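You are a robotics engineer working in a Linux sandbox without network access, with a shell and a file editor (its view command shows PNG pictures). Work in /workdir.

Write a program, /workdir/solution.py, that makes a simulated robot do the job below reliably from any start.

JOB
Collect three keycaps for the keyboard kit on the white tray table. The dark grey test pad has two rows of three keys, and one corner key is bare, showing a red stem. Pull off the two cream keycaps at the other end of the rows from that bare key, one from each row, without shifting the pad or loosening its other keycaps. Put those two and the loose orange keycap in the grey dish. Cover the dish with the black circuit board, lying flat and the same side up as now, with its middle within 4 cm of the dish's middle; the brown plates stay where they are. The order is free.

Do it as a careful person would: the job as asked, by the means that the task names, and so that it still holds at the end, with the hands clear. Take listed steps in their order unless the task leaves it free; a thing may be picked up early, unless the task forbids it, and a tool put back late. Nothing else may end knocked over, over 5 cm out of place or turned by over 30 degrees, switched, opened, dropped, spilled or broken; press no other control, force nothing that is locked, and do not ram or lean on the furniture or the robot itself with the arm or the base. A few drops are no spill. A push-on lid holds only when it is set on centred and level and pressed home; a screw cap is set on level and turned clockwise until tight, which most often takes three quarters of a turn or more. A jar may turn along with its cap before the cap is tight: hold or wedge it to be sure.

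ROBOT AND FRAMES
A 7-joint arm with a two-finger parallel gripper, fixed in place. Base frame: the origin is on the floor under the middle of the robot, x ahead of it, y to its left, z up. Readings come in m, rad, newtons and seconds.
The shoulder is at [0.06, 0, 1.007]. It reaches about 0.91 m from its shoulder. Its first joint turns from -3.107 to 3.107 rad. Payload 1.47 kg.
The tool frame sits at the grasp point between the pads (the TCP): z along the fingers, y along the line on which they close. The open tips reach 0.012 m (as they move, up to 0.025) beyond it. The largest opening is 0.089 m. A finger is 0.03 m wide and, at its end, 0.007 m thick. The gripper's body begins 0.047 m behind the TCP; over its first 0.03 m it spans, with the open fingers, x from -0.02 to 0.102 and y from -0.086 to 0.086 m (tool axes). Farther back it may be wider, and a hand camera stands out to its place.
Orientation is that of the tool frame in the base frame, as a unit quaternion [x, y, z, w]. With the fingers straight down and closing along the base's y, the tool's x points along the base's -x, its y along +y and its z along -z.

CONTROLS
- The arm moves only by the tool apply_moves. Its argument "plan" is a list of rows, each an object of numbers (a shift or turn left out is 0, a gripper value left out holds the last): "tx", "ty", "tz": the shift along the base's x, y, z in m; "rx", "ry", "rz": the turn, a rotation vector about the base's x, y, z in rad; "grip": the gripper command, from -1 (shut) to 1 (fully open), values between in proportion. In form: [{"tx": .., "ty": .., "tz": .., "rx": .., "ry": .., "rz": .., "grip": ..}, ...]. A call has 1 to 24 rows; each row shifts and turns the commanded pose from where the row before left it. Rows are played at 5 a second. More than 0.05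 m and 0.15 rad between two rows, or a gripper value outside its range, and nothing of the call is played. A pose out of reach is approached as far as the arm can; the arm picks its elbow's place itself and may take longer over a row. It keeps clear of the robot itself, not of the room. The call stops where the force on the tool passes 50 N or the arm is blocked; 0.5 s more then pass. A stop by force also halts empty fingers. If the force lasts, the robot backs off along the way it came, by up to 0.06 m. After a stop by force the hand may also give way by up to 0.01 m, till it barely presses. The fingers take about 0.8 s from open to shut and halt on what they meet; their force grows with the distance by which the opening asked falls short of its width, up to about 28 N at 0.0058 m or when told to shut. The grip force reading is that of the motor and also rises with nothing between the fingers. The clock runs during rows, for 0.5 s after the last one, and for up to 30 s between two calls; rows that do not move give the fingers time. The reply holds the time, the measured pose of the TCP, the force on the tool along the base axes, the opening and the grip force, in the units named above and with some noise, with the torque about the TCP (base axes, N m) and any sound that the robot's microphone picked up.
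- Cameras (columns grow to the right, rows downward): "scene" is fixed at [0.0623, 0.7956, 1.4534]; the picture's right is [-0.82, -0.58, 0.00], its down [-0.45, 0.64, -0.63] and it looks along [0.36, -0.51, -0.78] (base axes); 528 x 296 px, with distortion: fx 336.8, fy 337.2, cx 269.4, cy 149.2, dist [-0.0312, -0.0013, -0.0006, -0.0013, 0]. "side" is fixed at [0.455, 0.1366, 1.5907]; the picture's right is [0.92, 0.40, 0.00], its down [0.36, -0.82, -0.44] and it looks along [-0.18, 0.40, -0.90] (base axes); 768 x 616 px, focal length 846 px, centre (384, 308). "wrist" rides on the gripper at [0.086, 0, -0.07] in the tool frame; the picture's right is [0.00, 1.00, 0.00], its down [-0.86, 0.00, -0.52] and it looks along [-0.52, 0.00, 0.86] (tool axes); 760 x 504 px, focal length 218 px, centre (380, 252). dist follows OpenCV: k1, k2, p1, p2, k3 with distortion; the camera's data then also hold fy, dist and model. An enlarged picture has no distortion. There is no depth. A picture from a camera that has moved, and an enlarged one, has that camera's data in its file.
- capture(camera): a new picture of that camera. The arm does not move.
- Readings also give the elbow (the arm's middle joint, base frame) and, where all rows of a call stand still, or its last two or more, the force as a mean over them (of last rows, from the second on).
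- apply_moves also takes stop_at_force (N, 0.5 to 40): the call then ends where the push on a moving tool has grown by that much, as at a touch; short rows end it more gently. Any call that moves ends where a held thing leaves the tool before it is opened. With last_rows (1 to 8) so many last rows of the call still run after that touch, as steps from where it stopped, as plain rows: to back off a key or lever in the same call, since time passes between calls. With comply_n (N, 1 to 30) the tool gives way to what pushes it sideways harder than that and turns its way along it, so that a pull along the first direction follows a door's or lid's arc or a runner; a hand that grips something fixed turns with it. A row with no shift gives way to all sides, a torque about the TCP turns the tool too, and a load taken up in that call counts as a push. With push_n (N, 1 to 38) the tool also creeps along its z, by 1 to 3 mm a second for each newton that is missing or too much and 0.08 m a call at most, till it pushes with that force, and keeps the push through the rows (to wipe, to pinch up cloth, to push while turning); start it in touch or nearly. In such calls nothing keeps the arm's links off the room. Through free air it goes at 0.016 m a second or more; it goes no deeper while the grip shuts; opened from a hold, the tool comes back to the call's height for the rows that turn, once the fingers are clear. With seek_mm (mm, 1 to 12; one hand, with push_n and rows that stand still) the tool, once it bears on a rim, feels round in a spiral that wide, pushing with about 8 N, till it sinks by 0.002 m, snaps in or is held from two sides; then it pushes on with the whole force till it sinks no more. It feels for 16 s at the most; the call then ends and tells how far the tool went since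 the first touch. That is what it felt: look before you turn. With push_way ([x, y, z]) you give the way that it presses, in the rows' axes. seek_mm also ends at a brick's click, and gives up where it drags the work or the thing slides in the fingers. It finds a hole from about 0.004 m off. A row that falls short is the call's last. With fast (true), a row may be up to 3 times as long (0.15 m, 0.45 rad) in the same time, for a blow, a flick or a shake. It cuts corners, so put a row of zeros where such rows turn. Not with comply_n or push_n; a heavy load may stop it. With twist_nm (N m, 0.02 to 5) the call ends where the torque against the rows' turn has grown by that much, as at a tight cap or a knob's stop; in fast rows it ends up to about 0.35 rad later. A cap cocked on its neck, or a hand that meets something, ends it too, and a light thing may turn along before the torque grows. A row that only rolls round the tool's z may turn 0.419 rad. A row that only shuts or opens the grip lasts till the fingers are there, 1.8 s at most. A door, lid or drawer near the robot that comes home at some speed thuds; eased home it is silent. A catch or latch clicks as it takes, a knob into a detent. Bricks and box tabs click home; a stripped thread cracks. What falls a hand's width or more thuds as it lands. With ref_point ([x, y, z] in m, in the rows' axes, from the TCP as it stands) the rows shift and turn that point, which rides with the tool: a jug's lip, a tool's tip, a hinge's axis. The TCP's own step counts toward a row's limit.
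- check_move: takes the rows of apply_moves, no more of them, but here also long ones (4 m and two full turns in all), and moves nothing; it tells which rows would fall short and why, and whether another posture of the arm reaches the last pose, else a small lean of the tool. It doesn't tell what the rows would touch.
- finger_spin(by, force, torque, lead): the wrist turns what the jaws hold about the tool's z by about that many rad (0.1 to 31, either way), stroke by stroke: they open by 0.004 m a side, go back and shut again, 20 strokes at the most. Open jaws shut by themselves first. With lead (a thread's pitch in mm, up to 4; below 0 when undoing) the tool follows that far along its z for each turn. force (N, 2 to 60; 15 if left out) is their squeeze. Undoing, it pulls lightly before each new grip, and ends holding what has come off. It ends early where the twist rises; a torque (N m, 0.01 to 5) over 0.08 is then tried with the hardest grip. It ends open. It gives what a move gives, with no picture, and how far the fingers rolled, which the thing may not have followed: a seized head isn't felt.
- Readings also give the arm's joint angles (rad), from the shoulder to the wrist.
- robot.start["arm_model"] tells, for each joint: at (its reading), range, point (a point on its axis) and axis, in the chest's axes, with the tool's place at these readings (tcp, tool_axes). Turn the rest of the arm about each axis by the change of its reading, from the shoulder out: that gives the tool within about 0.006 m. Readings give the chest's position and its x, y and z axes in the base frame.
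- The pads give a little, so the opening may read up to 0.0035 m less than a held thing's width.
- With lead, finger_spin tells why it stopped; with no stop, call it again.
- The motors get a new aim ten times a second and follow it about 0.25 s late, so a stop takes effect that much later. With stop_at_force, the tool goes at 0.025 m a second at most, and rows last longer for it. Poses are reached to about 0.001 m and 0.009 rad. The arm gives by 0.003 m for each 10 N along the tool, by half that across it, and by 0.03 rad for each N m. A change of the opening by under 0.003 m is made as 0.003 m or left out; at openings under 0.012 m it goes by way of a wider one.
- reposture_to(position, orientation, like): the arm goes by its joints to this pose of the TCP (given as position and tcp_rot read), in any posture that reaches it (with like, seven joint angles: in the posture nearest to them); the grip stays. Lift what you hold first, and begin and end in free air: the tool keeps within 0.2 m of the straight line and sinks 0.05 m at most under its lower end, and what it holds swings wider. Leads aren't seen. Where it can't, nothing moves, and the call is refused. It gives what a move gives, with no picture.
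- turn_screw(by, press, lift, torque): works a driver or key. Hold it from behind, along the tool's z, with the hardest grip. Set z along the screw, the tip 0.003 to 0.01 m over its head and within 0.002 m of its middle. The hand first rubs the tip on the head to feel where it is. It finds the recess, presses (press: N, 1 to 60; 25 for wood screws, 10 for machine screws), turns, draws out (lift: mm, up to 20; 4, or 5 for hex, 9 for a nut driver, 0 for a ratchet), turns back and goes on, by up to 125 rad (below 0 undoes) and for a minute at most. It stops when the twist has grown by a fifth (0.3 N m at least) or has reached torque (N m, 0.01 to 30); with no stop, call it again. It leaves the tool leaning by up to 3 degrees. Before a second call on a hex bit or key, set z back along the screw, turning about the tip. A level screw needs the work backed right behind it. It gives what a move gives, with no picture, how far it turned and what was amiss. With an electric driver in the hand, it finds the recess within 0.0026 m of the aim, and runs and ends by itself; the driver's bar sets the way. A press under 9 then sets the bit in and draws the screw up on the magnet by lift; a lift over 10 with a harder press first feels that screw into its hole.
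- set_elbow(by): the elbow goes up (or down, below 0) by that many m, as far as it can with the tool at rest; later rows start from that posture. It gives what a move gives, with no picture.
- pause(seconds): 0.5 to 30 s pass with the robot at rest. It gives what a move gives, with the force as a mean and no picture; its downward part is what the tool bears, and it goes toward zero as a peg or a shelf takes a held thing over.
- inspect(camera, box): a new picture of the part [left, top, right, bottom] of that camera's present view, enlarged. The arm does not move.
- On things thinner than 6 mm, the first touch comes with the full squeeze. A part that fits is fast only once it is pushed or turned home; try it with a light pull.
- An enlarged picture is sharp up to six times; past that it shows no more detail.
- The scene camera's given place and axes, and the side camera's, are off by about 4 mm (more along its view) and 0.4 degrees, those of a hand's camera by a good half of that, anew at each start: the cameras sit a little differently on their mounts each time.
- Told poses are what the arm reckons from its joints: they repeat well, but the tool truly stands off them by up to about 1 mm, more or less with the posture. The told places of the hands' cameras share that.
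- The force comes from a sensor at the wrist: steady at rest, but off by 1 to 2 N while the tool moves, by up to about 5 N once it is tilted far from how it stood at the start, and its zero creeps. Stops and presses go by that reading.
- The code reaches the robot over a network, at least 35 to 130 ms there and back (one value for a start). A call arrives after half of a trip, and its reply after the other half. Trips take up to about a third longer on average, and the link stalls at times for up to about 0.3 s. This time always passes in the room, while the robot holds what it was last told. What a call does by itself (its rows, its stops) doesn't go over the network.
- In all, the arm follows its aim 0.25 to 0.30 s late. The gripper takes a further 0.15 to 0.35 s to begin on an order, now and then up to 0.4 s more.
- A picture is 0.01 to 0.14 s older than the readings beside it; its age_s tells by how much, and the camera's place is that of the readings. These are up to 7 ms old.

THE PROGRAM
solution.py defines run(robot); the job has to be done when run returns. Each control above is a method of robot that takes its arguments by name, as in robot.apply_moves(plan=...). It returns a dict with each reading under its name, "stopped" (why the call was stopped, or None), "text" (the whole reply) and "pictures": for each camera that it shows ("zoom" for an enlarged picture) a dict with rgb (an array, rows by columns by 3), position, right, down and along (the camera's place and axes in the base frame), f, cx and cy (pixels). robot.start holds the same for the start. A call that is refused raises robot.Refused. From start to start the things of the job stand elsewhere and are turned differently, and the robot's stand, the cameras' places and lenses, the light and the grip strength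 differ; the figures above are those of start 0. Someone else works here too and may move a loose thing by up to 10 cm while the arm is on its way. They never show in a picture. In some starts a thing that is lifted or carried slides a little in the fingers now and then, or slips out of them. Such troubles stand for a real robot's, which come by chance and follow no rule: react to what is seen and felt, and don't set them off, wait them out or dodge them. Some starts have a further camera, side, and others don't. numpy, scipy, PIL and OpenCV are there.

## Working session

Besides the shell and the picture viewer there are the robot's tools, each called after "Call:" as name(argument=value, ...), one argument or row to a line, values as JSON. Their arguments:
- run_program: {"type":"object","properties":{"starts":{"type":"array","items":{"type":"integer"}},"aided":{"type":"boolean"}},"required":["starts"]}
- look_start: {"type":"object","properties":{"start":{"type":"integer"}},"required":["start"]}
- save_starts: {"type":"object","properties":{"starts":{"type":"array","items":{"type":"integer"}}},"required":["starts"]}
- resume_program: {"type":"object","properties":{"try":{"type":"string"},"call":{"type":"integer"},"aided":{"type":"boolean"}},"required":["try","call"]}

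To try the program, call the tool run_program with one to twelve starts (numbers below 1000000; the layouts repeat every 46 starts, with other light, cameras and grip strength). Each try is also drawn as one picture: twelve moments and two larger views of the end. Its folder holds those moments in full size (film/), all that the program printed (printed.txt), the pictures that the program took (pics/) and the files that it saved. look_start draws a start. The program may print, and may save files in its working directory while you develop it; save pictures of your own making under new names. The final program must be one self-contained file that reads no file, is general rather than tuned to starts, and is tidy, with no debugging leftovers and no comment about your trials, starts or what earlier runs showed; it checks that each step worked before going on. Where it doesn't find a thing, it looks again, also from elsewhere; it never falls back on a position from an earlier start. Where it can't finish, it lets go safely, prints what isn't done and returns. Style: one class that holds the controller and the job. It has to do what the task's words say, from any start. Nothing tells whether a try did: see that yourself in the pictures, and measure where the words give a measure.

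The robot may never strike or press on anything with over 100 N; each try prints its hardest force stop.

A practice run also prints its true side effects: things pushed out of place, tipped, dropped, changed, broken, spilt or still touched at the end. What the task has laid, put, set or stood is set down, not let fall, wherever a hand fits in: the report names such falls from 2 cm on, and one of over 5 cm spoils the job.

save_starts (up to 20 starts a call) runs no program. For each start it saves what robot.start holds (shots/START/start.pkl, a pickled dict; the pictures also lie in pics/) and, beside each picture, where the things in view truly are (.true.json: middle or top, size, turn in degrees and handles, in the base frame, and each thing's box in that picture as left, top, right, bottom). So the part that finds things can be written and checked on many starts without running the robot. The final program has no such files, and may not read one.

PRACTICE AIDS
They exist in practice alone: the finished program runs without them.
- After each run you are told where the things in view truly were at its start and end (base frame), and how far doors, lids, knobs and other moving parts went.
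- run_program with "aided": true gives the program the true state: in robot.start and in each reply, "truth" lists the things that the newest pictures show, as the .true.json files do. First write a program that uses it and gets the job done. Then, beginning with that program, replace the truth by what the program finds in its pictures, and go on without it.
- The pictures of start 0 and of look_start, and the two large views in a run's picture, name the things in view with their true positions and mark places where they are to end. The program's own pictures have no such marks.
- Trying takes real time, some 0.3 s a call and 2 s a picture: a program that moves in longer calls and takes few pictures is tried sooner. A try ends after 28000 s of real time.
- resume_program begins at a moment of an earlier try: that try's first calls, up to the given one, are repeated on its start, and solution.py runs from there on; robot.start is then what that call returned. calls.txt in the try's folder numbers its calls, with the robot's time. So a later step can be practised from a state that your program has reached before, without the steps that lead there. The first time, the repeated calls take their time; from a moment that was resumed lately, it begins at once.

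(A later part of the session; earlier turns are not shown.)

```bash
cd /workdir; cut -c1-190 runs/012_start2/log.txt | grep -v "^match_outline" | head -120
```

```text
      TRUTH keycap four ([0.501, 0.415, 0.765], 0.0, 0)
      TRUTH keycap one ([0.501, 0.434, 0.765], 0.0, 0)
      TRUTH orange keycap ([0.409, 0.385, 0.744], -156.0, 0)
      TRUTH black circuit board ([0.287, 0.518, 0.747], -90.0, 0)
      TRUTH grey test dish ([0.405, 0.5, 0.749], -90.0, 0)
      TRUTH six-key test pad ([0.52, 0.45, 0.751], 0.0, 0)
      TRUTH keycap five ([0.52, 0.415, 0.765], 0.0, 0)
      TRUTH keycap two ([0.52, 0.434, 0.765], 0.0, 0)
      TRUTH brown stepped plate ([0.286, 0.516, 0.744], -90.0, 0)
      TRUTH brown stepped plate ([0.286, 0.516, 0.741], -90.0, 0)
    #1 apply7 t4 p[0.2847, 0.5201, 0.9631] F[-0.1, -0.1, 0.0] M[0.01, -0.02, 0.0] w0.0888 g0 j7 -1.93
      TRUTH brown stepped plate ([0.286, 0.516, 0.744], -90.0, 0)
      TRUTH brown stepped plate ([0.286, 0.516, 0.741], -90.0, 0)
    #2 capture {'camera': 'wrist'}
      TRUTH brown stepped plate ([0.286, 0.516, 0.744], -90.0, 0)
      TRUTH brown stepped plate ([0.286, 0.516, 0.741], -90.0, 0)
    #3 inspect {'camera': 'wrist', 'box': [279, 66, 479, 275]}
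      TRUTH brown stepped plate ([0.286, 0.516, 0.744], -90.0, 0)
      TRUTH brown stepped plate ([0.286, 0.516, 0.741], -90.0, 0)
fit_outline -> (0.9121,([0.2872, 0.5202, 0.7468],A(92.2,tilt 0.0)))
fit_outline -> (0.9066,([0.2872, 0.5202, 0.7467],A(92.2,tilt 0.0)))
find_tray -> True
    #4 apply5 t8 p[0.4157, 0.4803, 0.9783] F[-0.2, 0.5, -0.2] M[-0.08, -0.03, 0.0] w0.0888 g0 j7 -2.16
      TRUTH brown stepped plate ([0.286, 0.516, 0.744], -90.0, 0)
      TRUTH brown stepped plate ([0.286, 0.516, 0.741], -90.0, 0)
    #5 capture {'camera': 'wrist'}
      TRUTH brown stepped plate ([0.286, 0.516, 0.744], -90.0, 0)
      TRUTH brown stepped plate ([0.286, 0.516, 0.741], -90.0, 0)
spot_pad -> ([0.5187, 0.4257, 0.7691],A(3.0,tilt 0.0))
    #6 apply24 t14 p[0.5192, 0.425, 0.8886] F[0.1, 0.0, -0.2] M[-0.01, 0.02, 0.01] w0.0888 g0 j7 0.56
    #7 inspect {'camera': 'wrist', 'box': [325, 169, 431, 267]}
    #8 apply3 t16 p[0.5179, 0.4258, 0.8294] F[0.2, 0.2, 0.2] M[-0.03, 0.03, 0.01] w0.0888 g0 j7 0.53
    #9 inspect {'camera': 'wrist', 'box': [308, 186, 448, 307]}
    #10 apply13 t19 p[0.5196, 0.4252, 0.8299] F[0.6, 0.2, 0.4] M[-0.03, 0.1, 0.0] w0.0888 g0 j7 -0.91
    #11 inspect {'camera': 'wrist', 'box': [307, 186, 447, 307]}
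    #12 apply13 t22 p[0.5188, 0.4261, 0.8289] F[0.5, 0.2, 0.2] M[-0.03, 0.07, 0.0] w0.0888 g0 j7 -2.35
    #13 inspect {'camera': 'wrist', 'box': [308, 187, 448, 308]}
fit_pad -> (0.0001,([0.5209, 0.4252, 0.7696],A(0.2,tilt 0.4)),[-0.001, -0.0007, -0.0005, -0.0016, -0.0045, -0.0023])
measure_pad -> True
    #14 pause t24 p[0.5186, 0.4261, 0.8285] F[0.64, 0.12, 0.03] M[0.0, 0.09, 0.0] w0.0888 g0 j7 -2.35
    #15 apply2 t26 p[0.5186, 0.4261, 0.8285] F[0.64, 0.13, 0.04] M[0.0, 0.11, 0.0] w0.0468 g0 j7 -2.35
    #16 apply2 t27 p[0.4933, 0.4243, 0.8073] F[-0.2, 0.1, 0.2] M[-0.01, -0.04, 0.0] w0.0468 g0 j7 -2.28
    #17 apply2 t28 p[0.4945, 0.4255, 0.8076] F[0.0, 0.3, -0.1] M[-0.05, 0.0, 0.0] w0.0468 g0 j7 -2.28
    #18 apply2 t29 p[0.4935, 0.424, 0.8077] F[0.1, 0.2, 0.0] M[-0.03, 0.01, 0.01] w0.0468 g0 j7 -2.28
    #19 apply2 t30 p[0.4936, 0.425, 0.8073] F[0.4, 0.2, 0.1] M[-0.03, 0.06, 0.0] w0.0468 g0 j7 -2.28
    #20 inspect {'camera': 'wrist', 'box': [306, 246, 450, 353]}
straddle_end_keys -> False
pull_end_caps -> False
    #21 apply2 t31 p[0.4932, 0.4247, 0.8246] F[0.3, -0.2, 0.4] M[0.02, 0.05, -0.01] w0.0468 g0 j7 -2.27
    #22 apply3 t32 p[0.5567, 0.4254, 0.8594] F[0.0, -0.2, 0.4] M[0.03, 0.0, 0.01] w0.0468 g0 j7 -2.36
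    #23 inspect {'camera': 'wrist', 'box': [297, 98, 458, 263]}
bare_stems -> (False,False)
    #24 apply6 t34 p[0.4184, 0.4766, 0.9793] F[0.2, 0.0, 0.0] M[-0.01, 0.04, 0.01] w0.0468 g0 j7 -2.13
      TRUTH brown stepped plate ([0.286, 0.516, 0.744], -90.0, 0)
      TRUTH brown stepped plate ([0.286, 0.516, 0.741], -90.0, 0)
    #25 capture {'camera': 'wrist'}
      TRUTH brown stepped plate ([0.286, 0.516, 0.744], -90.0, 0)
      TRUTH brown stepped plate ([0.286, 0.516, 0.741], -90.0, 0)
spot_pad -> ([0.5182, 0.4297, 0.7691],A(0.0,tilt 0.0))
    #26 apply24 t41 p[0.5175, 0.4304, 0.8891] F[-0.2, 0.1, 0.2] M[-0.02, -0.03, 0.0] w0.0468 g0 j7 0.66
    #27 inspect {'camera': 'wrist', 'box': [327, 168, 432, 267]}
    #28 apply3 t42 p[0.5188, 0.4292, 0.8284] F[-0.1, 0.0, 0.2] M[-0.01, -0.02, 0.0] w0.0468 g0 j7 0.64
    #29 inspect {'camera': 'wrist', 'box': [308, 189, 449, 309]}
    #30 apply13 t46 p[0.5173, 0.4305, 0.8312] F[-0.1, 0.1, 0.0] M[-0.01, -0.01, 0.0] w0.0468 g0 j7 -0.80
    #31 inspect {'camera': 'wrist', 'box': [311, 188, 449, 307]}
    #32 apply13 t49 p[0.5188, 0.429, 0.8283] F[-0.3, 0.0, 0.5] M[0.01, -0.03, 0.0] w0.0468 g0 j7 -2.25
    #33 inspect {'camera': 'wrist', 'box': [310, 187, 450, 309]}
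fit_pad -> (0.0001,([0.5209, 0.4251, 0.7698],A(0.2,tilt 0.4)),[-0.0, 0.0001, -0.0001, -0.0003, 0.0002, 0.0005])
measure_pad -> True
    #34 pause t51 p[0.5186, 0.429, 0.8283] F[-0.13, 0.27, 0.36] M[-0.03, -0.01, 0.0] w0.0468 g0 j7 -2.25
    #35 apply2 t52 p[0.5186, 0.429, 0.8283] F[-0.12, 0.26, 0.4] M[-0.04, -0.02, 0.0] w0.0468 g0 j7 -2.25
    #36 apply2 t53 p[0.4935, 0.4247, 0.8074] F[0.1, -0.2, 0.0] M[0.03, 0.02, 0.0] w0.0468 g0 j7 -2.21
    #37 apply2 t54 p[0.4932, 0.425, 0.8074] F[0.0, 0.0, -0.4] M[0.01, 0.01, 0.0] w0.0468 g0 j7 -2.21
    #38 apply2 t55 p[0.4946, 0.4252, 0.8086] F[0.1, 0.1, -0.1] M[-0.02, 0.01, 0.0] w0.0468 g0 j7 -2.22
    #39 apply2 t56 p[0.4934, 0.424, 0.8073] F[-0.1, 0.3, -0.1] M[-0.05, -0.02, 0.0] w0.0468 g0 j7 -2.22
    #40 inspect {'camera': 'wrist', 'box': [307, 246, 452, 353]}
    #41 apply4 t58 p[0.494, 0.425, 0.7909] F[-0.1, 0.2, -0.2] M[-0.03, -0.01, 0.0] w0.0468 g0 j7 -2.20
    #42 apply2 t59 p[0.4939, 0.4249, 0.7909] F[0.0, 0.7, -0.3] M[-0.11, -0.01, 0.0] w0.0468 g0 j7 -2.21
    #43 apply2 t60 p[0.494, 0.4249, 0.7908] F[-0.1, 0.7, -0.2] M[-0.1, -0.02, 0.0] w0.0468 g0 j7 -2.21
    #44 apply2 t61 p[0.494, 0.4249, 0.7908] F[0.1, 0.6, -0.3] M[-0.09, 0.01, 0.0] w0.0468 g0 j7 -2.21
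    #45 apply2 t62 p[0.4939, 0.4249, 0.7898] F[0.2, 0.53, 0.01] M[-0.09, 0.04, 0.0] w0.0415 g0 j7 -2.21
    #46 apply2 t63 p[0.4931, 0.425, 0.7875] F[0.4, 0.4, 0.0] M[-0.05, 0.05, 0.0] w0.0415 g0 j7 -2.21
    #47 apply24 t67 p[0.4935, 0.4254, 0.7803] F[0.1, 0.0, 0.6] M[-0.04, 0.03, 0.01] w0.0415 g0 j7 -2.20 STOP stopped in row 16: the force on the tool changed by as much 
touch_down -> 0.0004
straddle_end_keys -> True
    #48 apply2 t69 p[0.4938, 0.4253, 0.7807] F[0.49, 0.13, 0.9] M[-0.23, 0.02, 0.04] w0.0367 g21 j7 -2.20 SOUND pop, pop
      TRUTH keycap one ([0.501, 0.435, 0.765], 1.0, 2)
    #49 pause t70 p[0.4938, 0.4253, 0.7807] F[1.15, 0.44, 1.32] M[-0.23, 0.03, 0.03] w0.0365 g21 j7 -2.20
      TRUTH keycap four ([0.501, 0.416, 0.765], 0.0, 2)
    #50 apply1 t71 p[0.4938, 0.4253, 0.7807] F[0.0, -0.2, 4.0] M[-0.3, 0.03, 0.01] w0.0365 g21 j7 -2.20
    #51 pause t72 p[0.4938, 0.4253, 0.7807] F[0.07, -0.37, 3.98] M[-0.28, 0.04, 0.04] w0.0365 g21 j7 -2.20
      TRUTH keycap one ([0.501, 0.435, 0.766], 1.0, 4)
    #52 apply1 t73 p[0.4938, 0.4253, 0.7807] F[-1.3, -1.9, 7.6] M[-0.32, 0.09, 0.04] w0.0365 g22 j7 -2.20
    #53 pause t74 p[0.4938, 0.4253, 0.7807] F[-1.39, -1.92, 7.45] M[-0.29, 0.07, 0.03] w0.0365 g22 j7 -2.20
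    #54 apply1 t75 p[0.4929, 0.4252, 0.781] F[-1.3, -2.0, 9.4] M[-0.46, 0.44, -0.02] w0.0367 g22 j7 -2.18
      TRUTH keycap one ([0.501, 0.435, 0.766], 1.0, 2)
    #55 pause t76 p[0.4929, 0.4252, 0.781] F[-1.36, -2.08, 9.48] M[-0.43, 0.37, -0.01] w0.0365 g21 j7 -2.18
      TRUTH keycap one ([0.501, 0.435, 0.767], 1.0, 4)
    #56 apply1 t77 p[0.4924, 0.4257, 0.7816] F[0.4, 0.5, 1.3] M[-0.15, 0.15, -0.01] w0.0365 g21 j7 -2.16 STOP stopped in row 1: the held thing left the tool; the commande
      TRUTH keycap four ([0.501, 0.416, 0.767], 0.0, 3)
    #57 pause t78 p[0.4923, 0.4257, 0.7816] F[-0.07, 0.34, 0.76] M[-0.15, 0.16, -0.02] w0.0365 g21 j7 -2.16
    #58 apply1 t79 p[0.4919, 0.4259, 0.7821] F[-0.4, -0.7, 3.2] M[-0.13, 0.29, 0.0] w0.0367 g21 j7 -2.13
    #59 pause t80 p[0.4919, 0.4259, 0.7821] F[-0.41, -0.46, 3.17] M[-0.15, 0.32, 0.0] w0.0367 g21 j7 -2.13
    #60 apply1 t81 p[0.4915, 0.4265, 0.7825] F[-1.2, -1.3, 6.9] M[-0.24, 0.4, -0.02] w0.0367 g22 j7 -2.10
      TRUTH keycap four ([0.501, 0.417, 0.768], -1.0, 5)
      TRUTH keycap one ([0.501, 0.436, 0.768], 1.0, 6)
      TRUTH six-key test pad ([0.521, 0.452, 0.753], 0.0, 2)
      TRUTH keycap five ([0.52, 0.417, 0.767], 0.0, 2)
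      TRUTH keycap two ([0.52, 0.436, 0.767], 0.0, 2)
    #61 pause t82 p[0.4915, 0.4265, 0.7825] F[-1.29, -1.55, 7.1] M[-0.19, 0.37, 0.0] w0.0367 g22 j7 -2.10
    #62 apply1 t83 p[0.4912, 0.4275, 0.7832] F[-1.8, 0.1, 8.5] M[-0.29, 0.44, -0.02] w0.0367 g22 j7 -2.06
      TRUTH keycap four ([0.501, 0.418, 0.769], -1.0, 7)
      TRUTH keycap one ([0.501, 0.437, 0.769], 1.0, 8)
      TRUTH six-key test pad ([0.521, 0.453, 0.755], 0.0, 4)
      TRUTH keycap five ([0.52, 0.418, 0.769], 0.0, 4)
      TRUTH keycap two ([0.52, 0.437, 0.769], 0.0, 4)
    #63 pause t84 p[0.4913, 0.4275, 0.7832] F[-2.1, -0.29, 8.87] M[-0.28, 0.45, -0.05] w0.0367 g21 j7 -2.06
    #64 apply1 t85 p[0.4904, 0.4284, 0.7838] F[-1.8, -1.1, 10.8] M[-0.16, 0.46, -0.03] w0.0367 g22 j7 -2.02
      TRUTH keycap four ([0.501, 0.419, 0.77], 0.0, 10)
      TRUTH keycap one ([0.501, 0.437, 0.77], 1.0, 11)
```

```bash
cd /workdir; cut -c1-170 runs/012_start2/log.txt | grep -v "^match_outline\|brown st\|keycap five\|keycap two" | sed -n '/#64 /,/#112 /p'
```

```text
    #64 apply1 t85 p[0.4904, 0.4284, 0.7838] F[-1.8, -1.1, 10.8] M[-0.16, 0.46, -0.03] w0.0367 g22 j7 -2.02
      TRUTH keycap four ([0.501, 0.419, 0.77], 0.0, 10)
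      TRUTH keycap one ([0.501, 0.437, 0.77], 1.0, 11)
      TRUTH six-key test pad ([0.522, 0.454, 0.756], 0.0, 6)
    #65 pause t86 p[0.4904, 0.4284, 0.7837] F[-1.68, -1.0, 10.71] M[-0.15, 0.46, -0.02] w0.0367 g21 j7 -2.02
    #66 apply1 t87 p[0.4892, 0.4285, 0.7843] F[-3.0, -2.2, 12.1] M[-0.27, 0.58, -0.08] w0.0367 g21 j7 -1.98
    #67 pause t88 p[0.4892, 0.4285, 0.7843] F[-2.77, -2.21, 11.81] M[-0.26, 0.57, -0.07] w0.0367 g21 j7 -1.98
    #68 apply1 t89 p[0.4887, 0.4288, 0.7847] F[-3.1, -1.6, 13.3] M[-0.27, 0.5, -0.08] w0.0367 g21 j7 -1.94
      TRUTH keycap four ([0.5, 0.419, 0.772], -1.0, 13)
      TRUTH keycap one ([0.5, 0.438, 0.772], 1.0, 15)
      TRUTH six-key test pad ([0.522, 0.454, 0.759], 0.0, 9)
    #69 pause t90 p[0.4888, 0.4288, 0.7847] F[-2.78, -1.05, 12.96] M[-0.27, 0.49, -0.06] w0.0367 g21 j7 -1.94
    #70 apply1 t91 p[0.4878, 0.4289, 0.7853] F[-2.3, -1.1, 13.0] M[-0.29, 0.44, -0.09] w0.0367 g22 j7 -1.89
      TRUTH keycap four ([0.5, 0.419, 0.772], -1.0, 15)
    #71 pause t92 p[0.4878, 0.4289, 0.7853] F[-2.52, -0.54, 12.88] M[-0.31, 0.49, -0.08] w0.0367 g22 j7 -1.89
      TRUTH keycap one ([0.499, 0.438, 0.773], 1.0, 17)
    #72 apply1 t93 p[0.4868, 0.429, 0.7858] F[-3.1, -0.3, 11.5] M[-0.19, 0.49, -0.13] w0.0367 g22 j7 -1.84
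      TRUTH keycap four ([0.499, 0.419, 0.773], -1.0, 17)
      TRUTH six-key test pad ([0.521, 0.454, 0.761], 0.0, 12)
    #73 apply1 t94 p[0.487, 0.4291, 0.7858] F[-3.5, -0.4, 9.7] M[-0.15, 0.47, -0.09] w0.0367 g21 j7 -1.84
    #74 pause t95 p[0.487, 0.4291, 0.7858] F[-3.59, -0.37, 9.78] M[-0.13, 0.45, -0.08] w0.0367 g21 j7 -1.84
    #75 apply1 t96 p[0.4868, 0.429, 0.7859] F[-1.2, 1.5, 6.3] M[-0.15, 0.32, -0.1] w0.0367 g21 j7 -1.83
      TRUTH keycap one ([0.499, 0.438, 0.774], 1.0, 19)
    #76 pause t97 p[0.4868, 0.429, 0.7859] F[-1.2, 1.54, 6.19] M[-0.12, 0.29, -0.07] w0.0367 g22 j7 -1.83
    #77 apply1 t98 p[0.487, 0.4289, 0.7859] F[-1.3, 2.2, 3.4] M[-0.08, 0.27, -0.08] w0.0367 g21 j7 -1.84
    #78 pause t99 p[0.487, 0.4289, 0.7859] F[-1.39, 2.16, 3.42] M[-0.1, 0.27, -0.08] w0.0367 g21 j7 -1.84
    #79 apply1 t100 p[0.4875, 0.427, 0.7857] F[-0.3, 2.0, 1.8] M[0.0, 0.17, 0.0] w0.0367 g22 j7 -1.84
      TRUTH keycap four ([0.5, 0.417, 0.774], -1.0, 17)
      TRUTH keycap one ([0.5, 0.436, 0.774], 1.0, 19)
      TRUTH six-key test pad ([0.522, 0.452, 0.761], 0.0, 12)
    #80 pause t101 p[0.4874, 0.4267, 0.7858] F[0.29, 2.36, 2.03] M[0.01, 0.17, -0.03] w0.0365 g21 j7 -1.83
lever_caps -> True
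    #81 apply3 t102 p[0.4874, 0.4265, 0.7933] F[-0.2, 0.7, -3.3] M[-0.17, 0.09, -0.03] w0.0360 g20 j7 -1.84
      TRUTH keycap four ([0.499, 0.416, 0.782], 0.0, 19)
      TRUTH keycap one ([0.499, 0.436, 0.782], 1.0, 20)
      TRUTH six-key test pad ([0.522, 0.452, 0.77], 0.0, 14)
    #82 apply4 t104 p[0.4873, 0.4257, 0.7945] F[-0.2, 0.4, -2.9] M[-0.15, 0.05, -0.02] w0.0360 g19 j7 -2.11 STOP stopped in row 3: the held thing left the tool; the comma
      TRUTH keycap four ([0.497, 0.415, 0.781], 0.0, 12)
      TRUTH keycap one ([0.497, 0.435, 0.781], 1.0, 12)
      TRUTH six-key test pad ([0.516, 0.451, 0.765], 0.0, 3)
    #83 apply3 t105 p[0.4873, 0.4265, 0.8003] F[0.1, 0.3, -3.0] M[-0.14, 0.09, -0.01] w0.0360 g19 j7 -2.20
      TRUTH keycap four ([0.495, 0.416, 0.786], 0.0, 11)
      TRUTH keycap one ([0.495, 0.436, 0.786], 1.0, 10)
      TRUTH six-key test pad ([0.513, 0.452, 0.768], 0.0, 3)
pull_end_caps -> True
plan_release -> ([-0.009, -0.015, 0.0],A(-0.0,tilt 0.0))
    #84 apply6 t108 p[0.4203, 0.4915, 0.8004] F[0.8, 1.0, -0.8] M[-0.12, 0.05, -0.02] w0.0355 g28 j7 -2.03
      TRUTH keycap four ([0.428, 0.481, 0.786], 0.0, 12)
      TRUTH keycap one ([0.428, 0.501, 0.787], 0.0, 12)
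      TRUTH grey test dish ([0.383, 0.522, 0.749], -88.0, 0)
      TRUTH six-key test pad ([0.446, 0.517, 0.768], 0.0, 3)
    #85 capture {'camera': 'wrist'}
track_dish -> 0.0345
plan_release -> ([-0.009, -0.015, 0.0],A(3.0,tilt 0.0))
    #86 apply3 t110 p[0.3995, 0.5158, 0.8008] F[-0.7, 1.3, -0.4] M[-0.15, 0.02, -0.01] w0.0355 g28 j7 -2.02
      TRUTH keycap four ([0.408, 0.506, 0.787], 3.0, 12)
      TRUTH keycap one ([0.407, 0.526, 0.787], 3.0, 13)
      TRUTH black circuit board ([0.283, 0.518, 0.747], -89.0, 0)
      TRUTH grey test dish ([0.37, 0.538, 0.749], -86.0, 0)
      TRUTH six-key test pad ([0.424, 0.542, 0.769], 3.0, 3)
    #87 capture {'camera': 'wrist'}
track_dish -> 0.0530
plan_release -> ([-0.009, -0.015, 0.0],A(3.0,tilt 0.0))
    #88 apply4 t114 p[0.4469, 0.5411, 0.8011] F[1.2, 0.6, -0.3] M[-0.1, 0.03, 0.0] w0.0355 g20 j7 -2.08
      TRUTH keycap four ([0.455, 0.531, 0.787], 2.0, 12)
      TRUTH keycap one ([0.454, 0.551, 0.787], 3.0, 13)
      TRUTH grey test dish ([0.417, 0.564, 0.749], -86.0, 0)
      TRUTH six-key test pad ([0.471, 0.568, 0.769], 3.0, 3)
    #89 capture {'camera': 'wrist'}
track_dish -> 0.0563
plan_release -> ([-0.009, -0.015, 0.0],A(-0.0,tilt 0.0))
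    #90 apply4 t117 p[0.4929, 0.5656, 0.8013] F[0.5, -0.4, 0.2] M[-0.15, 0.01, 0.01] w0.0355 g27 j7 -2.13
      TRUTH keycap four ([0.501, 0.556, 0.787], 0.0, 12)
      TRUTH keycap one ([0.501, 0.575, 0.787], 1.0, 13)
      TRUTH grey test dish ([0.464, 0.589, 0.749], -89.0, 0)
      TRUTH six-key test pad ([0.519, 0.591, 0.769], 0.0, 4)
    #91 capture {'camera': 'wrist'}
track_dish -> 0.0556
    #92 apply15 t119 p[0.4923, 0.5659, 0.8011] F[0.5, 0.0, 0.5] M[-0.03, 0.09, 0.02] w0.0355 g28 j7 -2.12 STOP stopped in row 3: the force on the tool changed by as much 
touch_down -> 0.0330
    #93 apply2 t121 p[0.4931, 0.5659, 0.7988] F[0.0, 0.2, 0.96] M[-0.07, 0.04, 0.0] w0.0444 g0 j7 -2.13
      TRUTH keycap four ([0.512, 0.556, 0.779], 3.0, 11)
      TRUTH keycap one ([0.511, 0.575, 0.779], 3.0, 11)
      TRUTH six-key test pad ([0.526, 0.592, 0.761], 3.0, 11)
    #94 apply5 t122 p[0.4931, 0.5655, 0.8302] F[0.2, 0.4, -0.1] M[-0.06, 0.02, 0.0] w0.0444 g0 j7 -2.13
      TRUTH keycap four ([0.517, 0.555, 0.784], 3.0, 16)
      TRUTH keycap one ([0.517, 0.573, 0.784], 3.0, 16)
      TRUTH six-key test pad ([0.53, 0.59, 0.764], 3.0, 16)
put_in_dish -> True
    #95 apply5 t124 p[0.5562, 0.4248, 0.8598] F[-0.2, 0.3, -0.1] M[-0.05, -0.03, 0.0] w0.0444 g0 j7 -2.29
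      TRUTH keycap four ([0.519, 0.553, 0.784], 3.0, 15)
      TRUTH six-key test pad ([0.532, 0.589, 0.764], 3.0, 15)
    #96 inspect {'camera': 'wrist', 'box': [297, 98, 459, 263]}
bare_stems -> (False,False)
    #97 apply6 t126 p[0.4182, 0.4764, 0.9798] F[-0.3, 0.5, -0.5] M[-0.09, -0.04, 0.01] w0.0444 g0 j7 -2.09
      TRUTH keycap four ([0.521, 0.552, 0.783], 2.0, 15)
      TRUTH keycap one ([0.521, 0.571, 0.783], 2.0, 15)
      TRUTH six-key test pad ([0.535, 0.587, 0.763], 2.0, 15)
    #98 capture {'camera': 'wrist'}
spot_pad -> None
    #99 apply4 t130 p[0.5113, 0.5069, 0.9402] F[0.1, 0.3, -0.2] M[-0.05, 0.01, 0.0] w0.0444 g0 j7 -2.18
      TRUTH keycap four ([0.523, 0.551, 0.782], 1.0, 14)
      TRUTH keycap one ([0.523, 0.571, 0.782], 2.0, 14)
      TRUTH grey test dish ([0.463, 0.591, 0.749], -89.0, 0)
      TRUTH six-key test pad ([0.537, 0.587, 0.763], 2.0, 14)
    #100 capture {'camera': 'wrist'}
spot_pad -> ([0.5387, 0.5637, 0.7699],A(3.0,tilt 0.0))
    #101 apply24 t136 p[0.5068, 0.5275, 0.89] F[-0.1, 0.4, -0.2] M[-0.06, -0.02, 0.0] w0.0444 g0 j7 0.79
    #102 inspect {'camera': 'wrist', 'box': [281, 120, 397, 238]}
    #103 apply3 t138 p[0.5136, 0.5349, 0.83] F[-0.2, -0.1, 0.3] M[0.02, -0.05, 0.0] w0.0444 g0 j7 0.79
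    #104 inspect {'camera': 'wrist', 'box': [259, 138, 413, 284]}
    #105 apply13 t141 p[0.5136, 0.5337, 0.8295] F[0.1, 0.2, -0.1] M[-0.03, 0.01, 0.0] w0.0444 g0 j7 -0.71
    #106 inspect {'camera': 'wrist', 'box': [342, 133, 499, 282]}
    #107 apply13 t145 p[0.5137, 0.5335, 0.8296] F[-0.1, 0.6, 0.1] M[-0.09, -0.02, 0.0] w0.0444 g0 j7 -2.19
    #108 inspect {'camera': 'wrist', 'box': [351, 228, 481, 329]}
measure_pad -> False
    #109 apply6 t147 p[0.4189, 0.4754, 0.98] F[0.2, 0.1, -0.1] M[-0.03, 0.03, 0.0] w0.0444 g0 j7 -2.08
    #110 capture {'camera': 'wrist'}
spot_pad -> None
    #111 apply4 t150 p[0.5113, 0.5076, 0.9406] F[-0.3, -0.1, 0.2] M[0.01, -0.05, 0.0] w0.0444 g0 j7 -2.17
    #112 capture {'camera': 'wrist'}
```

View /workdir/runs/012_start2/film.png

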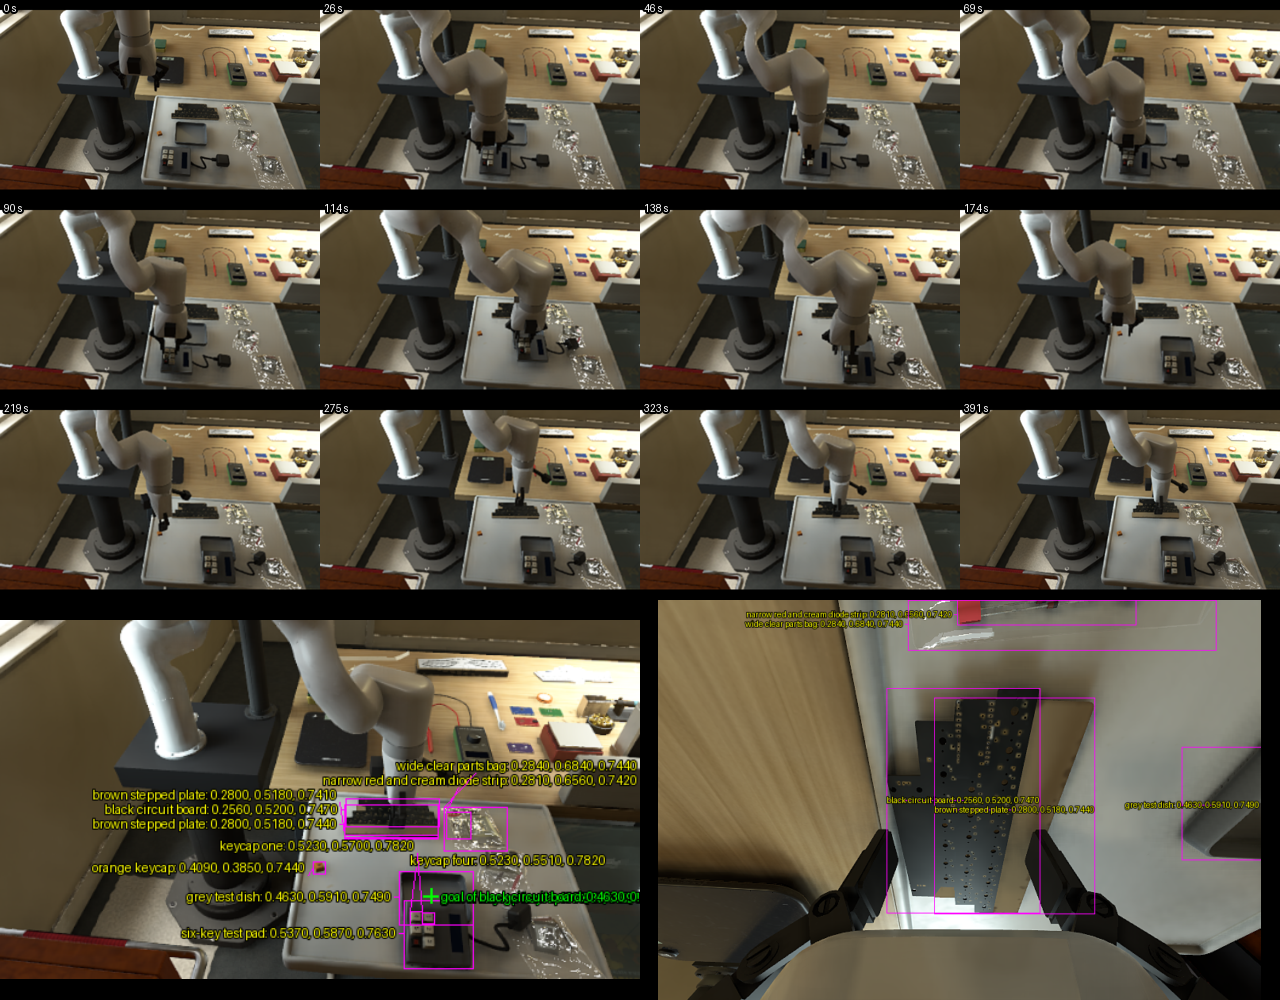

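```bash
cd /workdir; grep -n -i "pop\|click" runs/00[4-7]_start2/{calls,printed}.txt | cut -c1-250 | head; head -5 runs/012_start2/calls.txt | cut -c1-200; sed -n '/^def run/,$p' runs/005_start2/solution.py; cut -c1-200 runs/005_start2/printed.txt | head -60;  sed -n '/^def run/,$p' runs/004_start2/solution.py | tail -22; cut -c1-200 runs/004_start2/printed.txt | tail -30
```

```text
1 4.5 s apply_moves
2 4.7 s capture
3 5.2 s inspect
4 7.5 s apply_moves
5 7.7 s capture
def run(robot):
    d=D(robot)
    d.go([0.42,0.45,1.0],DOWN)
    # finger pictures over bare tray and tip reach by touch
    d.go([0.48,0.62,0.90],DOWN)
    d.go([0.42,0.615,0.80],DOWN,w=0.04,hold=2)
    c=d.cap(); d.up(robot.inspect(camera='wrist',box=[290,250,470,370]))
    d.go(w=0.015,hold=2); d.up(robot.inspect(camera='wrist',box=[290,250,470,370]))
    for w in [0.015,0.04,0.06,0.0888]:
        d.go([0.42,0.615,0.74+ext(w)+0.006],DOWN,w=w,hold=2); d.say('above')
        d.go(d.p-[0,0,0.012],stop_at_force=2,step=0.001); d.say('touch'); print(d.last['text'].split('\n')[0:1])
        d.up(robot.pause(seconds=0.5)); d.say('rest'); print('  tip z',d.last['position'][2]-ext(d.last['gripper_width']))
        d.go(d.p+[0,0,0.02])
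    d.sync(); d.go([0.42,0.6,0.86],DOWN,w=0.05)
    k=(np.array(d.T['keycap four']['centre'])+d.T['keycap one']['centre'])/2
    g=k+[-0.007,0,0]
    d.go([g[0],g[1],0.83],DOWN,hold=1); d.sync(); d.say()
    z=0.7585+ext(0.037)
    d.go([g[0],g[1],z+0.02],DOWN)
    d.go([g[0],g[1],z],DOWN,stop_at_force=3); d.say('down')
    d.up(robot.inspect(camera='wrist',box=[290,220,470,340]))
    for w in [0.042,0.038,0.034,0.03]:
        d.go(w=w,hold=2); d.say(w)
    d.up(robot.inspect(camera='wrist',box=[290,220,470,340]))
    for i in range(10):
        d.go(d.p+[0,0,0.001],hold=2); d.say('pull')
        if i in (2,5,9): tr(d,'key'); d.up(robot.inspect(camera='wrist',box=[290,220,470,340]))
    d.go(d.p+[0,0,0.03],hold=2); d.say('up'); tr(d,'key')
    d.up(robot.inspect(camera='wrist',box=[290,220,470,340]))
above t 8.4 p [0.4048, 0.5706, 0.7966] F [-0.1, 0.0, 0.3] M [0.0, 0.0, 0.0] w 0.0156 gf 0.2 stop None {'mean force': [0.16, 0.14, -0.26]}
touch t 11.7 p [0.404, 0.571, 0.7848] F [-0.2, 0.2, 0.0] M [-0.04, -0.03, 0.0] w 0.0156 gf 0.1 stop None {}
['clock: 11.7']
rest t 12.8 p [0.4041, 0.5709, 0.785] F [-0.2, 0.1, 0.0] M [-0.02, -0.03, 0.0] w 0.0156 gf 0.1 stop None {'mean force': [-0.24, 0.1, 0.02]}
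  tip z 0.7600520924673883
above t 15.0 p [0.4042, 0.5704, 0.7953] F [0.1, 0.1, -0.2] M [-0.02, 0.01, -0.01] w 0.0403 gf 0.0 stop None {'mean force': [0.06, 0.08, -0.27]}
touch t 18.2 p [0.4045, 0.571, 0.784] F [0.1, -0.1, 0.4] M [0.01, 0.01, 0.0] w 0.0403 gf 0.0 stop None {}
['clock: 18.2']
rest t 19.3 p [0.4045, 0.571, 0.7842] F [0.3, 0.2, 0.5] M [-0.02, 0.04, 0.0] w 0.0403 gf 0.0 stop None {'mean force': [0.16, 0.05, 0.54]}
  tip z 0.760381061866425
above t 21.6 p [0.4047, 0.5706, 0.7927] F [0.0, 0.0, 0.3] M [0.0, 0.0, 0.0] w 0.0605 gf 0.0 stop None {'mean force': [0.13, 0.02, 0.03]}
touch t 24.8 p [0.4045, 0.571, 0.781] F [0.2, 0.0, 0.1] M [-0.01, 0.04, 0.0] w 0.0605 gf 0.0 stop None {}
['clock: 24.8']
rest t 25.9 p [0.4045, 0.5711, 0.7813] F [0.2, 0.1, 0.3] M [-0.01, 0.03, 0.01] w 0.0605 gf 0.0 stop None {'mean force': [0.19, 0.02, 0.22]}
  tip z 0.7606099402807425
above t 28.0 p [0.4043, 0.5708, 0.7843] F [0.1, 0.3, -0.1] M [-0.05, 0.02, 0.0] w 0.0888 gf 0.0 stop None {'mean force': [0.1, 0.25, -0.08]}
touch t 31.2 p [0.4042, 0.5707, 0.7724] F [0.4, 0.1, 0.4] M [-0.02, 0.07, 0.0] w 0.0888 gf 0.1 stop None {}
['clock: 31.2']
rest t 32.4 p [0.4042, 0.5708, 0.7727] F [0.5, 0.1, 0.6] M [-0.01, 0.08, 0.0] w 0.0888 gf 0.0 stop None {'mean force': [0.5, 0.06, 0.43]}
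  tip z 0.7606457701405559
 t 36.9 p [0.4937, 0.4237, 0.8304] F [-0.4, 0.1, 0.3] M [-0.01, -0.05, 0.0] w 0.0499 gf 0.1 stop None {}
down t 39.4 p [0.4938, 0.4245, 0.7814] F [0.0, -0.1, -0.3] M [0.01, 0.0, 0.01] w 0.0499 gf 0.0 stop None {}
0.042 t 41.2 p [0.4943, 0.4245, 0.7818] F [0.0, 0.0, 0.1] M [0.0, 0.0, 0.0] w 0.042 gf 0.1 stop None {'mean force': [-0.07, 0.03, -0.03]}
0.038 t 42.4 p [0.4943, 0.4246, 0.7818] F [0.0, 0.1, 0.0] M [-0.01, 0.0, 0.01] w 0.0379 gf 0.0 stop None {'mean force': [-0.08, 0.05, -0.04]}
0.034 t 43.7 p [0.4943, 0.4245, 0.7819] F [-0.1, 0.1, 0.0] M [-0.03, -0.01, 0.0] w 0.0367 gf 7.2 stop None {'mean force': [-0.11, 0.06, 0.01]}
0.03 t 49.7 p [0.4943, 0.4244, 0.7813] F [-0.3, -0.2, -1.1] M [-0.05, 0.03, -0.02] w 0.0365 gf 15.6 stop None {'mean force': [-0.34, -0.27, -0.88]}
pull t 51.1 p [0.4941, 0.4246, 0.7824] F [-0.3, 0.0, -2.3] M [-0.07, 0.0, 0.0] w 0.036 gf 15.0 stop None {'mean force': [-0.1, 0.13, -2.32]}
pull t 52.3 p [0.4941, 0.4246, 0.7825] F [-0.3, 0.0, -2.2] M [-0.06, -0.01, -0.01] w 0.036 gf 14.8 stop None {'mean force': [-0.33, -0.02, -2.26]}
pull t 53.5 p [0.4941, 0.4244, 0.7835] F [0.0, -0.1, -3.1] M [-0.05, 0.08, 0.0] w 0.0365 gf 14.5 stop None {'mean force': [-0.09, -0.08, -3.15]}
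     keycap four [0.501, 0.414, 0.768] 0.0 5 None
     keycap one [0.501, 0.434, 0.768] 0.0 6 None
     orange keycap [0.409, 0.385, 0.744] -156.0 0 None
     six-key test pad [0.52, 0.45, 0.753] 0.0 1 None
     keycap five [0.52, 0.415, 0.767] 0.0 1 None
     keycap two [0.52, 0.434, 0.767] 0.0 1 None
     keycap three [0.539, 0.434, 0.766] 0.0 1 None
     test key six [0.539, 0.415, 0.763] None None -0.0
     six-key test pad cord [0.529, 0.535, 0.766] None None None
     six-key test pad plug [0.52, 0.6, 0.761] 0.0 0 None
pull t 55.1 p [0.4944, 0.4247, 0.7856] F [0.3, 0.5, -2.4] M [-0.04, 0.05, 0.01] w 0.0365 gf 15.0 stop None {'mean force': [0.14, 0.27, -2.56]}
pull t 56.3 p [0.4941, 0.4246, 0.7864] F [0.1, 0.4, -2.8] M [-0.11, 0.08, 0.0] w 0.0365 gf 14.9 stop None {'mean force': [0.05, 0.43, -2.68]}
pull t 57.6 p [0.4941, 0.4245, 0.7871] F [-0.2, 0.2, -3.5] M [-0.1, 0.06, -0.01] w 0.0365 gf 15.6 stop None {'mean force': [-0.1, 0.3, -3.39]}
     keycap four [0.501, 0.415, 0.771] 0.0 3 None
     keycap one [0.501, 0.434, 0.771] 0.0 4 None
     orange keycap [0.409, 0.385, 0.744] -156.0 0 None
     six-key test pad [0.52, 0.449, 0.755] 0.0 3 None
     keycap five [0.52, 0.415, 0.77] 0.0 3 None
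     keycap two [0.52, 0.434, 0.769] 0.0 3 None
     keycap three [0.539, 0.434, 0.769] 0.0 3 None
     test key six [0.539, 0.415, 0.766] None None -0.0
     six-key test pad cord [0.529, 0.535, 0.766] None None None
     six-key test pad plug [0.52, 0.599, 0.761] 0.0 1 None
pull t 59.1 p [0.4939, 0.4245, 0.788] F [-0.1, 0.2, -3.5] M [-0.1, 0.07, 0.0] w 0.0365 gf 15.4 stop None {'mean force': [-0.15, 0.2, -3.52]}
pull t 60.3 p [0.4943, 0.4245, 0.7891] F [0.2, 0.3, -3.3] M [-0.12, 0.11, 0.0] w 0.0365 gf 15.6 stop None {'mean force': [0.24, 0.34, -3.28]}
pull t 61.6 p [0.494, 0.4246, 0.7901] F [0.2, 0.3, -3.6] M [-0.13, 0.11, 0.0] w 0.0365 gf 15.3 stop None {'mean force': [0.28, 0.24, -3.46]}
pull t 62.8 p [0.4941, 0.4242, 0.7906] F [0.5, 0.6, -3.3] M [-0.17, 0.16, 0.0] w 0.0365 gf 15.0 stop None {'mean force': [0.42, 0.61, -3.29]}
     keycap four [0.501, 0.414, 0.775] 0.0 5 None
     keycap one [0.501, 0.433, 0.775] 0.0 3 None
     orange keycap [0.409, 0.385, 0.744] -156.0 0 None
     six-key test pad [0.519, 0.449, 0.757] 0.0 5 None
def run(robot):
    import os; print(os.getcwd(), os.path.exists('/workdir/dev/base.py'))
    d=D(robot); print(list(d.T))
    k=np.array(d.T['keycap four']['centre'])+[0.012,0.01,0]
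    d.go([0.42,0.45,1.0],DOWN); d.say(); print(d.last['text']); print(d.last.keys(), d.last['pictures'].keys())
    d.cap()
    for yaw,tilt,dist in [(0,0,0.2),(np.pi/2,0,0.2),(np.pi/2,-0.5,0.2),(0,-0.5,0.2)]:
        R=Rz(yaw)*Rot.from_rotvec([0,tilt,0])*DOWN
        d.go(d.camat(k,R,dist),R); d.say()
        z=d.zoom(k,0.035); print({a:(b if a!='rgb' else b.shape) for a,b in z.items()})
    b=np.array(d.T['black circuit board']['centre'])
    R=Rot.from_rotvec([0,0.545,0])*DOWN
    d.go(d.camat(b,R,0.25),R); d.say()
    c=d.cap(); d.zoom(b,0.075,c=c)
    d.zoom(b+[0,0.05,0],0.045,c=c); d.zoom(b+[0,-0.05,0],0.045,c=c)
    R=Rot.from_rotvec([0,-0.4,0])*DOWN
    d.go(d.camat(b,R,0.26),R); d.say(); d.zoom(b,0.07)
    for w in [0.0888,0.07,0.05,0.04,0.03,0.02,0.01,0.0]:
        d.go(w=w,hold=3); d.say(w)
        if w in (0.04,0.02): d.cap()
position: [0.4204, 0.4506, 0.9998]
tcp_rot: [0.0, 1.0, -0.001, 0.0]
ft_force: [-0.1, 0.2, 0.3]
wrist_torque: [-0.03, -0.01, 0.0]
gripper_width: 0.0888
gripper_force: 0.2
joint angles: [0.82, 0.354, 0.094, 1.491, -0.035, 1.3, -2.222]
elbow: [0.1592, 0.1131, 1.2639]
joints allow a turn about the tool's z of: [5.76, -0.873]
chest position: [0.0001, -0.0001, 1.007]
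chest axes: [[1.0, 0.0, 0.0], [0.0, 1.0, 0.0], [0.0, 0.0, 1.0]]
dict_keys(['stopped', 'text', 'clock', 'position', 'tcp_rot', 'ft_force', 'wrist_torque', 'gripper_width', 'gripper_force', 'joint angles', 'elbow', "joints allow a turn about the tool's z of", 'chest
 t 3.2 p [0.4953, 0.4247, 0.8652] F [0.1, -0.1, 0.3] M [0.02, 0.01, 0.0] w 0.0888 gf 0.1 stop None {}
{'position': array([0.41  , 0.4251, 0.9365]), 'right': array([-5.e-04,  1.e+00,  5.e-04]), 'down': array([8.545e-01, 3.000e-04, 5.193e-01]), 'along': array([ 5.193e-01,  6.000e-04, -8.545e-01]), 'f': 
 t 7.1 p [0.5092, 0.411, 0.8658] F [-0.1, 0.4, 0.2] M [-0.05, -0.01, 0.01] w 0.0888 gf 0.1 stop None {}
{'position': array([0.4858, 0.3291, 0.9368]), 'right': array([-0.9615,  0.2749, -0.0037]), 'down': array([0.233 , 0.8219, 0.5198]), 'along': array([ 0.1459,  0.4989, -0.8543]), 'f': 1430.1, 'cx': 376.
 t 9.4 p [0.5108, 0.3848, 0.8545] F [0.2, 0.4, 0.0] M [-0.06, 0.04, 0.01] w 0.0888 gf 0.1 stop None {}
{'position': array([0.4876, 0.2871, 0.9008]), 'right': array([-0.9618,  0.2639,  0.0729]), 'down': array([0.2337, 0.6529, 0.7205]), 'along': array([ 0.1425,  0.71  , -0.6897]), 'f': 1393.9, 'cx': 367.
 t 12.9 p [0.447, 0.4481, 0.8544] F [0.0, 0.0, 0.2] M [0.0, 0.01, -0.01] w 0.0888 gf 0.1 stop None {}
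{'position': array([0.349 , 0.4722, 0.9002]), 'right': array([0.2624, 0.9623, 0.0718]), 'down': array([ 0.6513, -0.2315,  0.7227]), 'along': array([ 0.712 , -0.1429, -0.6875]), 'f': 1550.9, 'cx': 472.
 t 15.4 p [0.3224, 0.5405, 0.9018] F [0.7, 0.2, 0.3] M [-0.03, 0.04, 0.03] w 0.0888 gf 0.1 stop None {}
 t 18.2 p [0.1807, 0.5408, 0.8772] F [0.3, -0.4, 0.1] M [0.05, 0.06, 0.01] w 0.0888 gf 0.1 stop None {}
0.0888 t 19.9 p [0.181, 0.5408, 0.8773] F [0.5, -0.3, -0.1] M [0.05, 0.07, 0.0] w 0.0888 gf 0.0 stop None {'mean force': [0.52, -0.34, -0.02]}
0.07 t 21.8 p [0.181, 0.5408, 0.8772] F [0.5, -0.4, 0.0] M [0.06, 0.09, 0.0] w 0.0701 gf 0.2 stop None {'mean force': [0.5, -0.35, -0.01]}
0.05 t 23.9 p [0.181, 0.5408, 0.8772] F [0.5, -0.2, 0.0] M [0.03, 0.08, 0.0] w 0.0499 gf 0.1 stop None {'mean force': [0.51, -0.34, -0.03]}
0.04 t 25.7 p [0.181, 0.5408, 0.8773] F [0.5, -0.4, -0.1] M [0.05, 0.08, 0.01] w 0.0401 gf 0.0 stop None {'mean force': [0.52, -0.33, 0.0]}
0.03 t 27.7 p [0.181, 0.5408, 0.8773] F [0.5, -0.3, 0.0] M [0.05, 0.08, 0.01] w 0.03 gf 0.0 stop None {'mean force': [0.51, -0.33, 0.01]}
0.02 t 29.5 p [0.181, 0.5408, 0.8773] F [0.5, -0.3, 0.0] M [0.04, 0.07, 0.01] w 0.0199 gf 0.0 stop None {'mean force': [0.45, -0.33, 0.01]}
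0.01 t 31.5 p [0.181, 0.5408, 0.8772] F [0.4, -0.3, 0.0] M [0.04, 0.06, 0.01] w 0.0101 gf 0.0 stop None {'mean force': [0.48, -0.33, 0.02]}
0.0 t 33.4 p [0.181, 0.5408, 0.8772] F [0.5, -0.3, 0.0] M [0.04, 0.07, 0.01] w 0.0 gf 22.7 stop None {'mean force': [0.43, -0.3, 0.01]}
```

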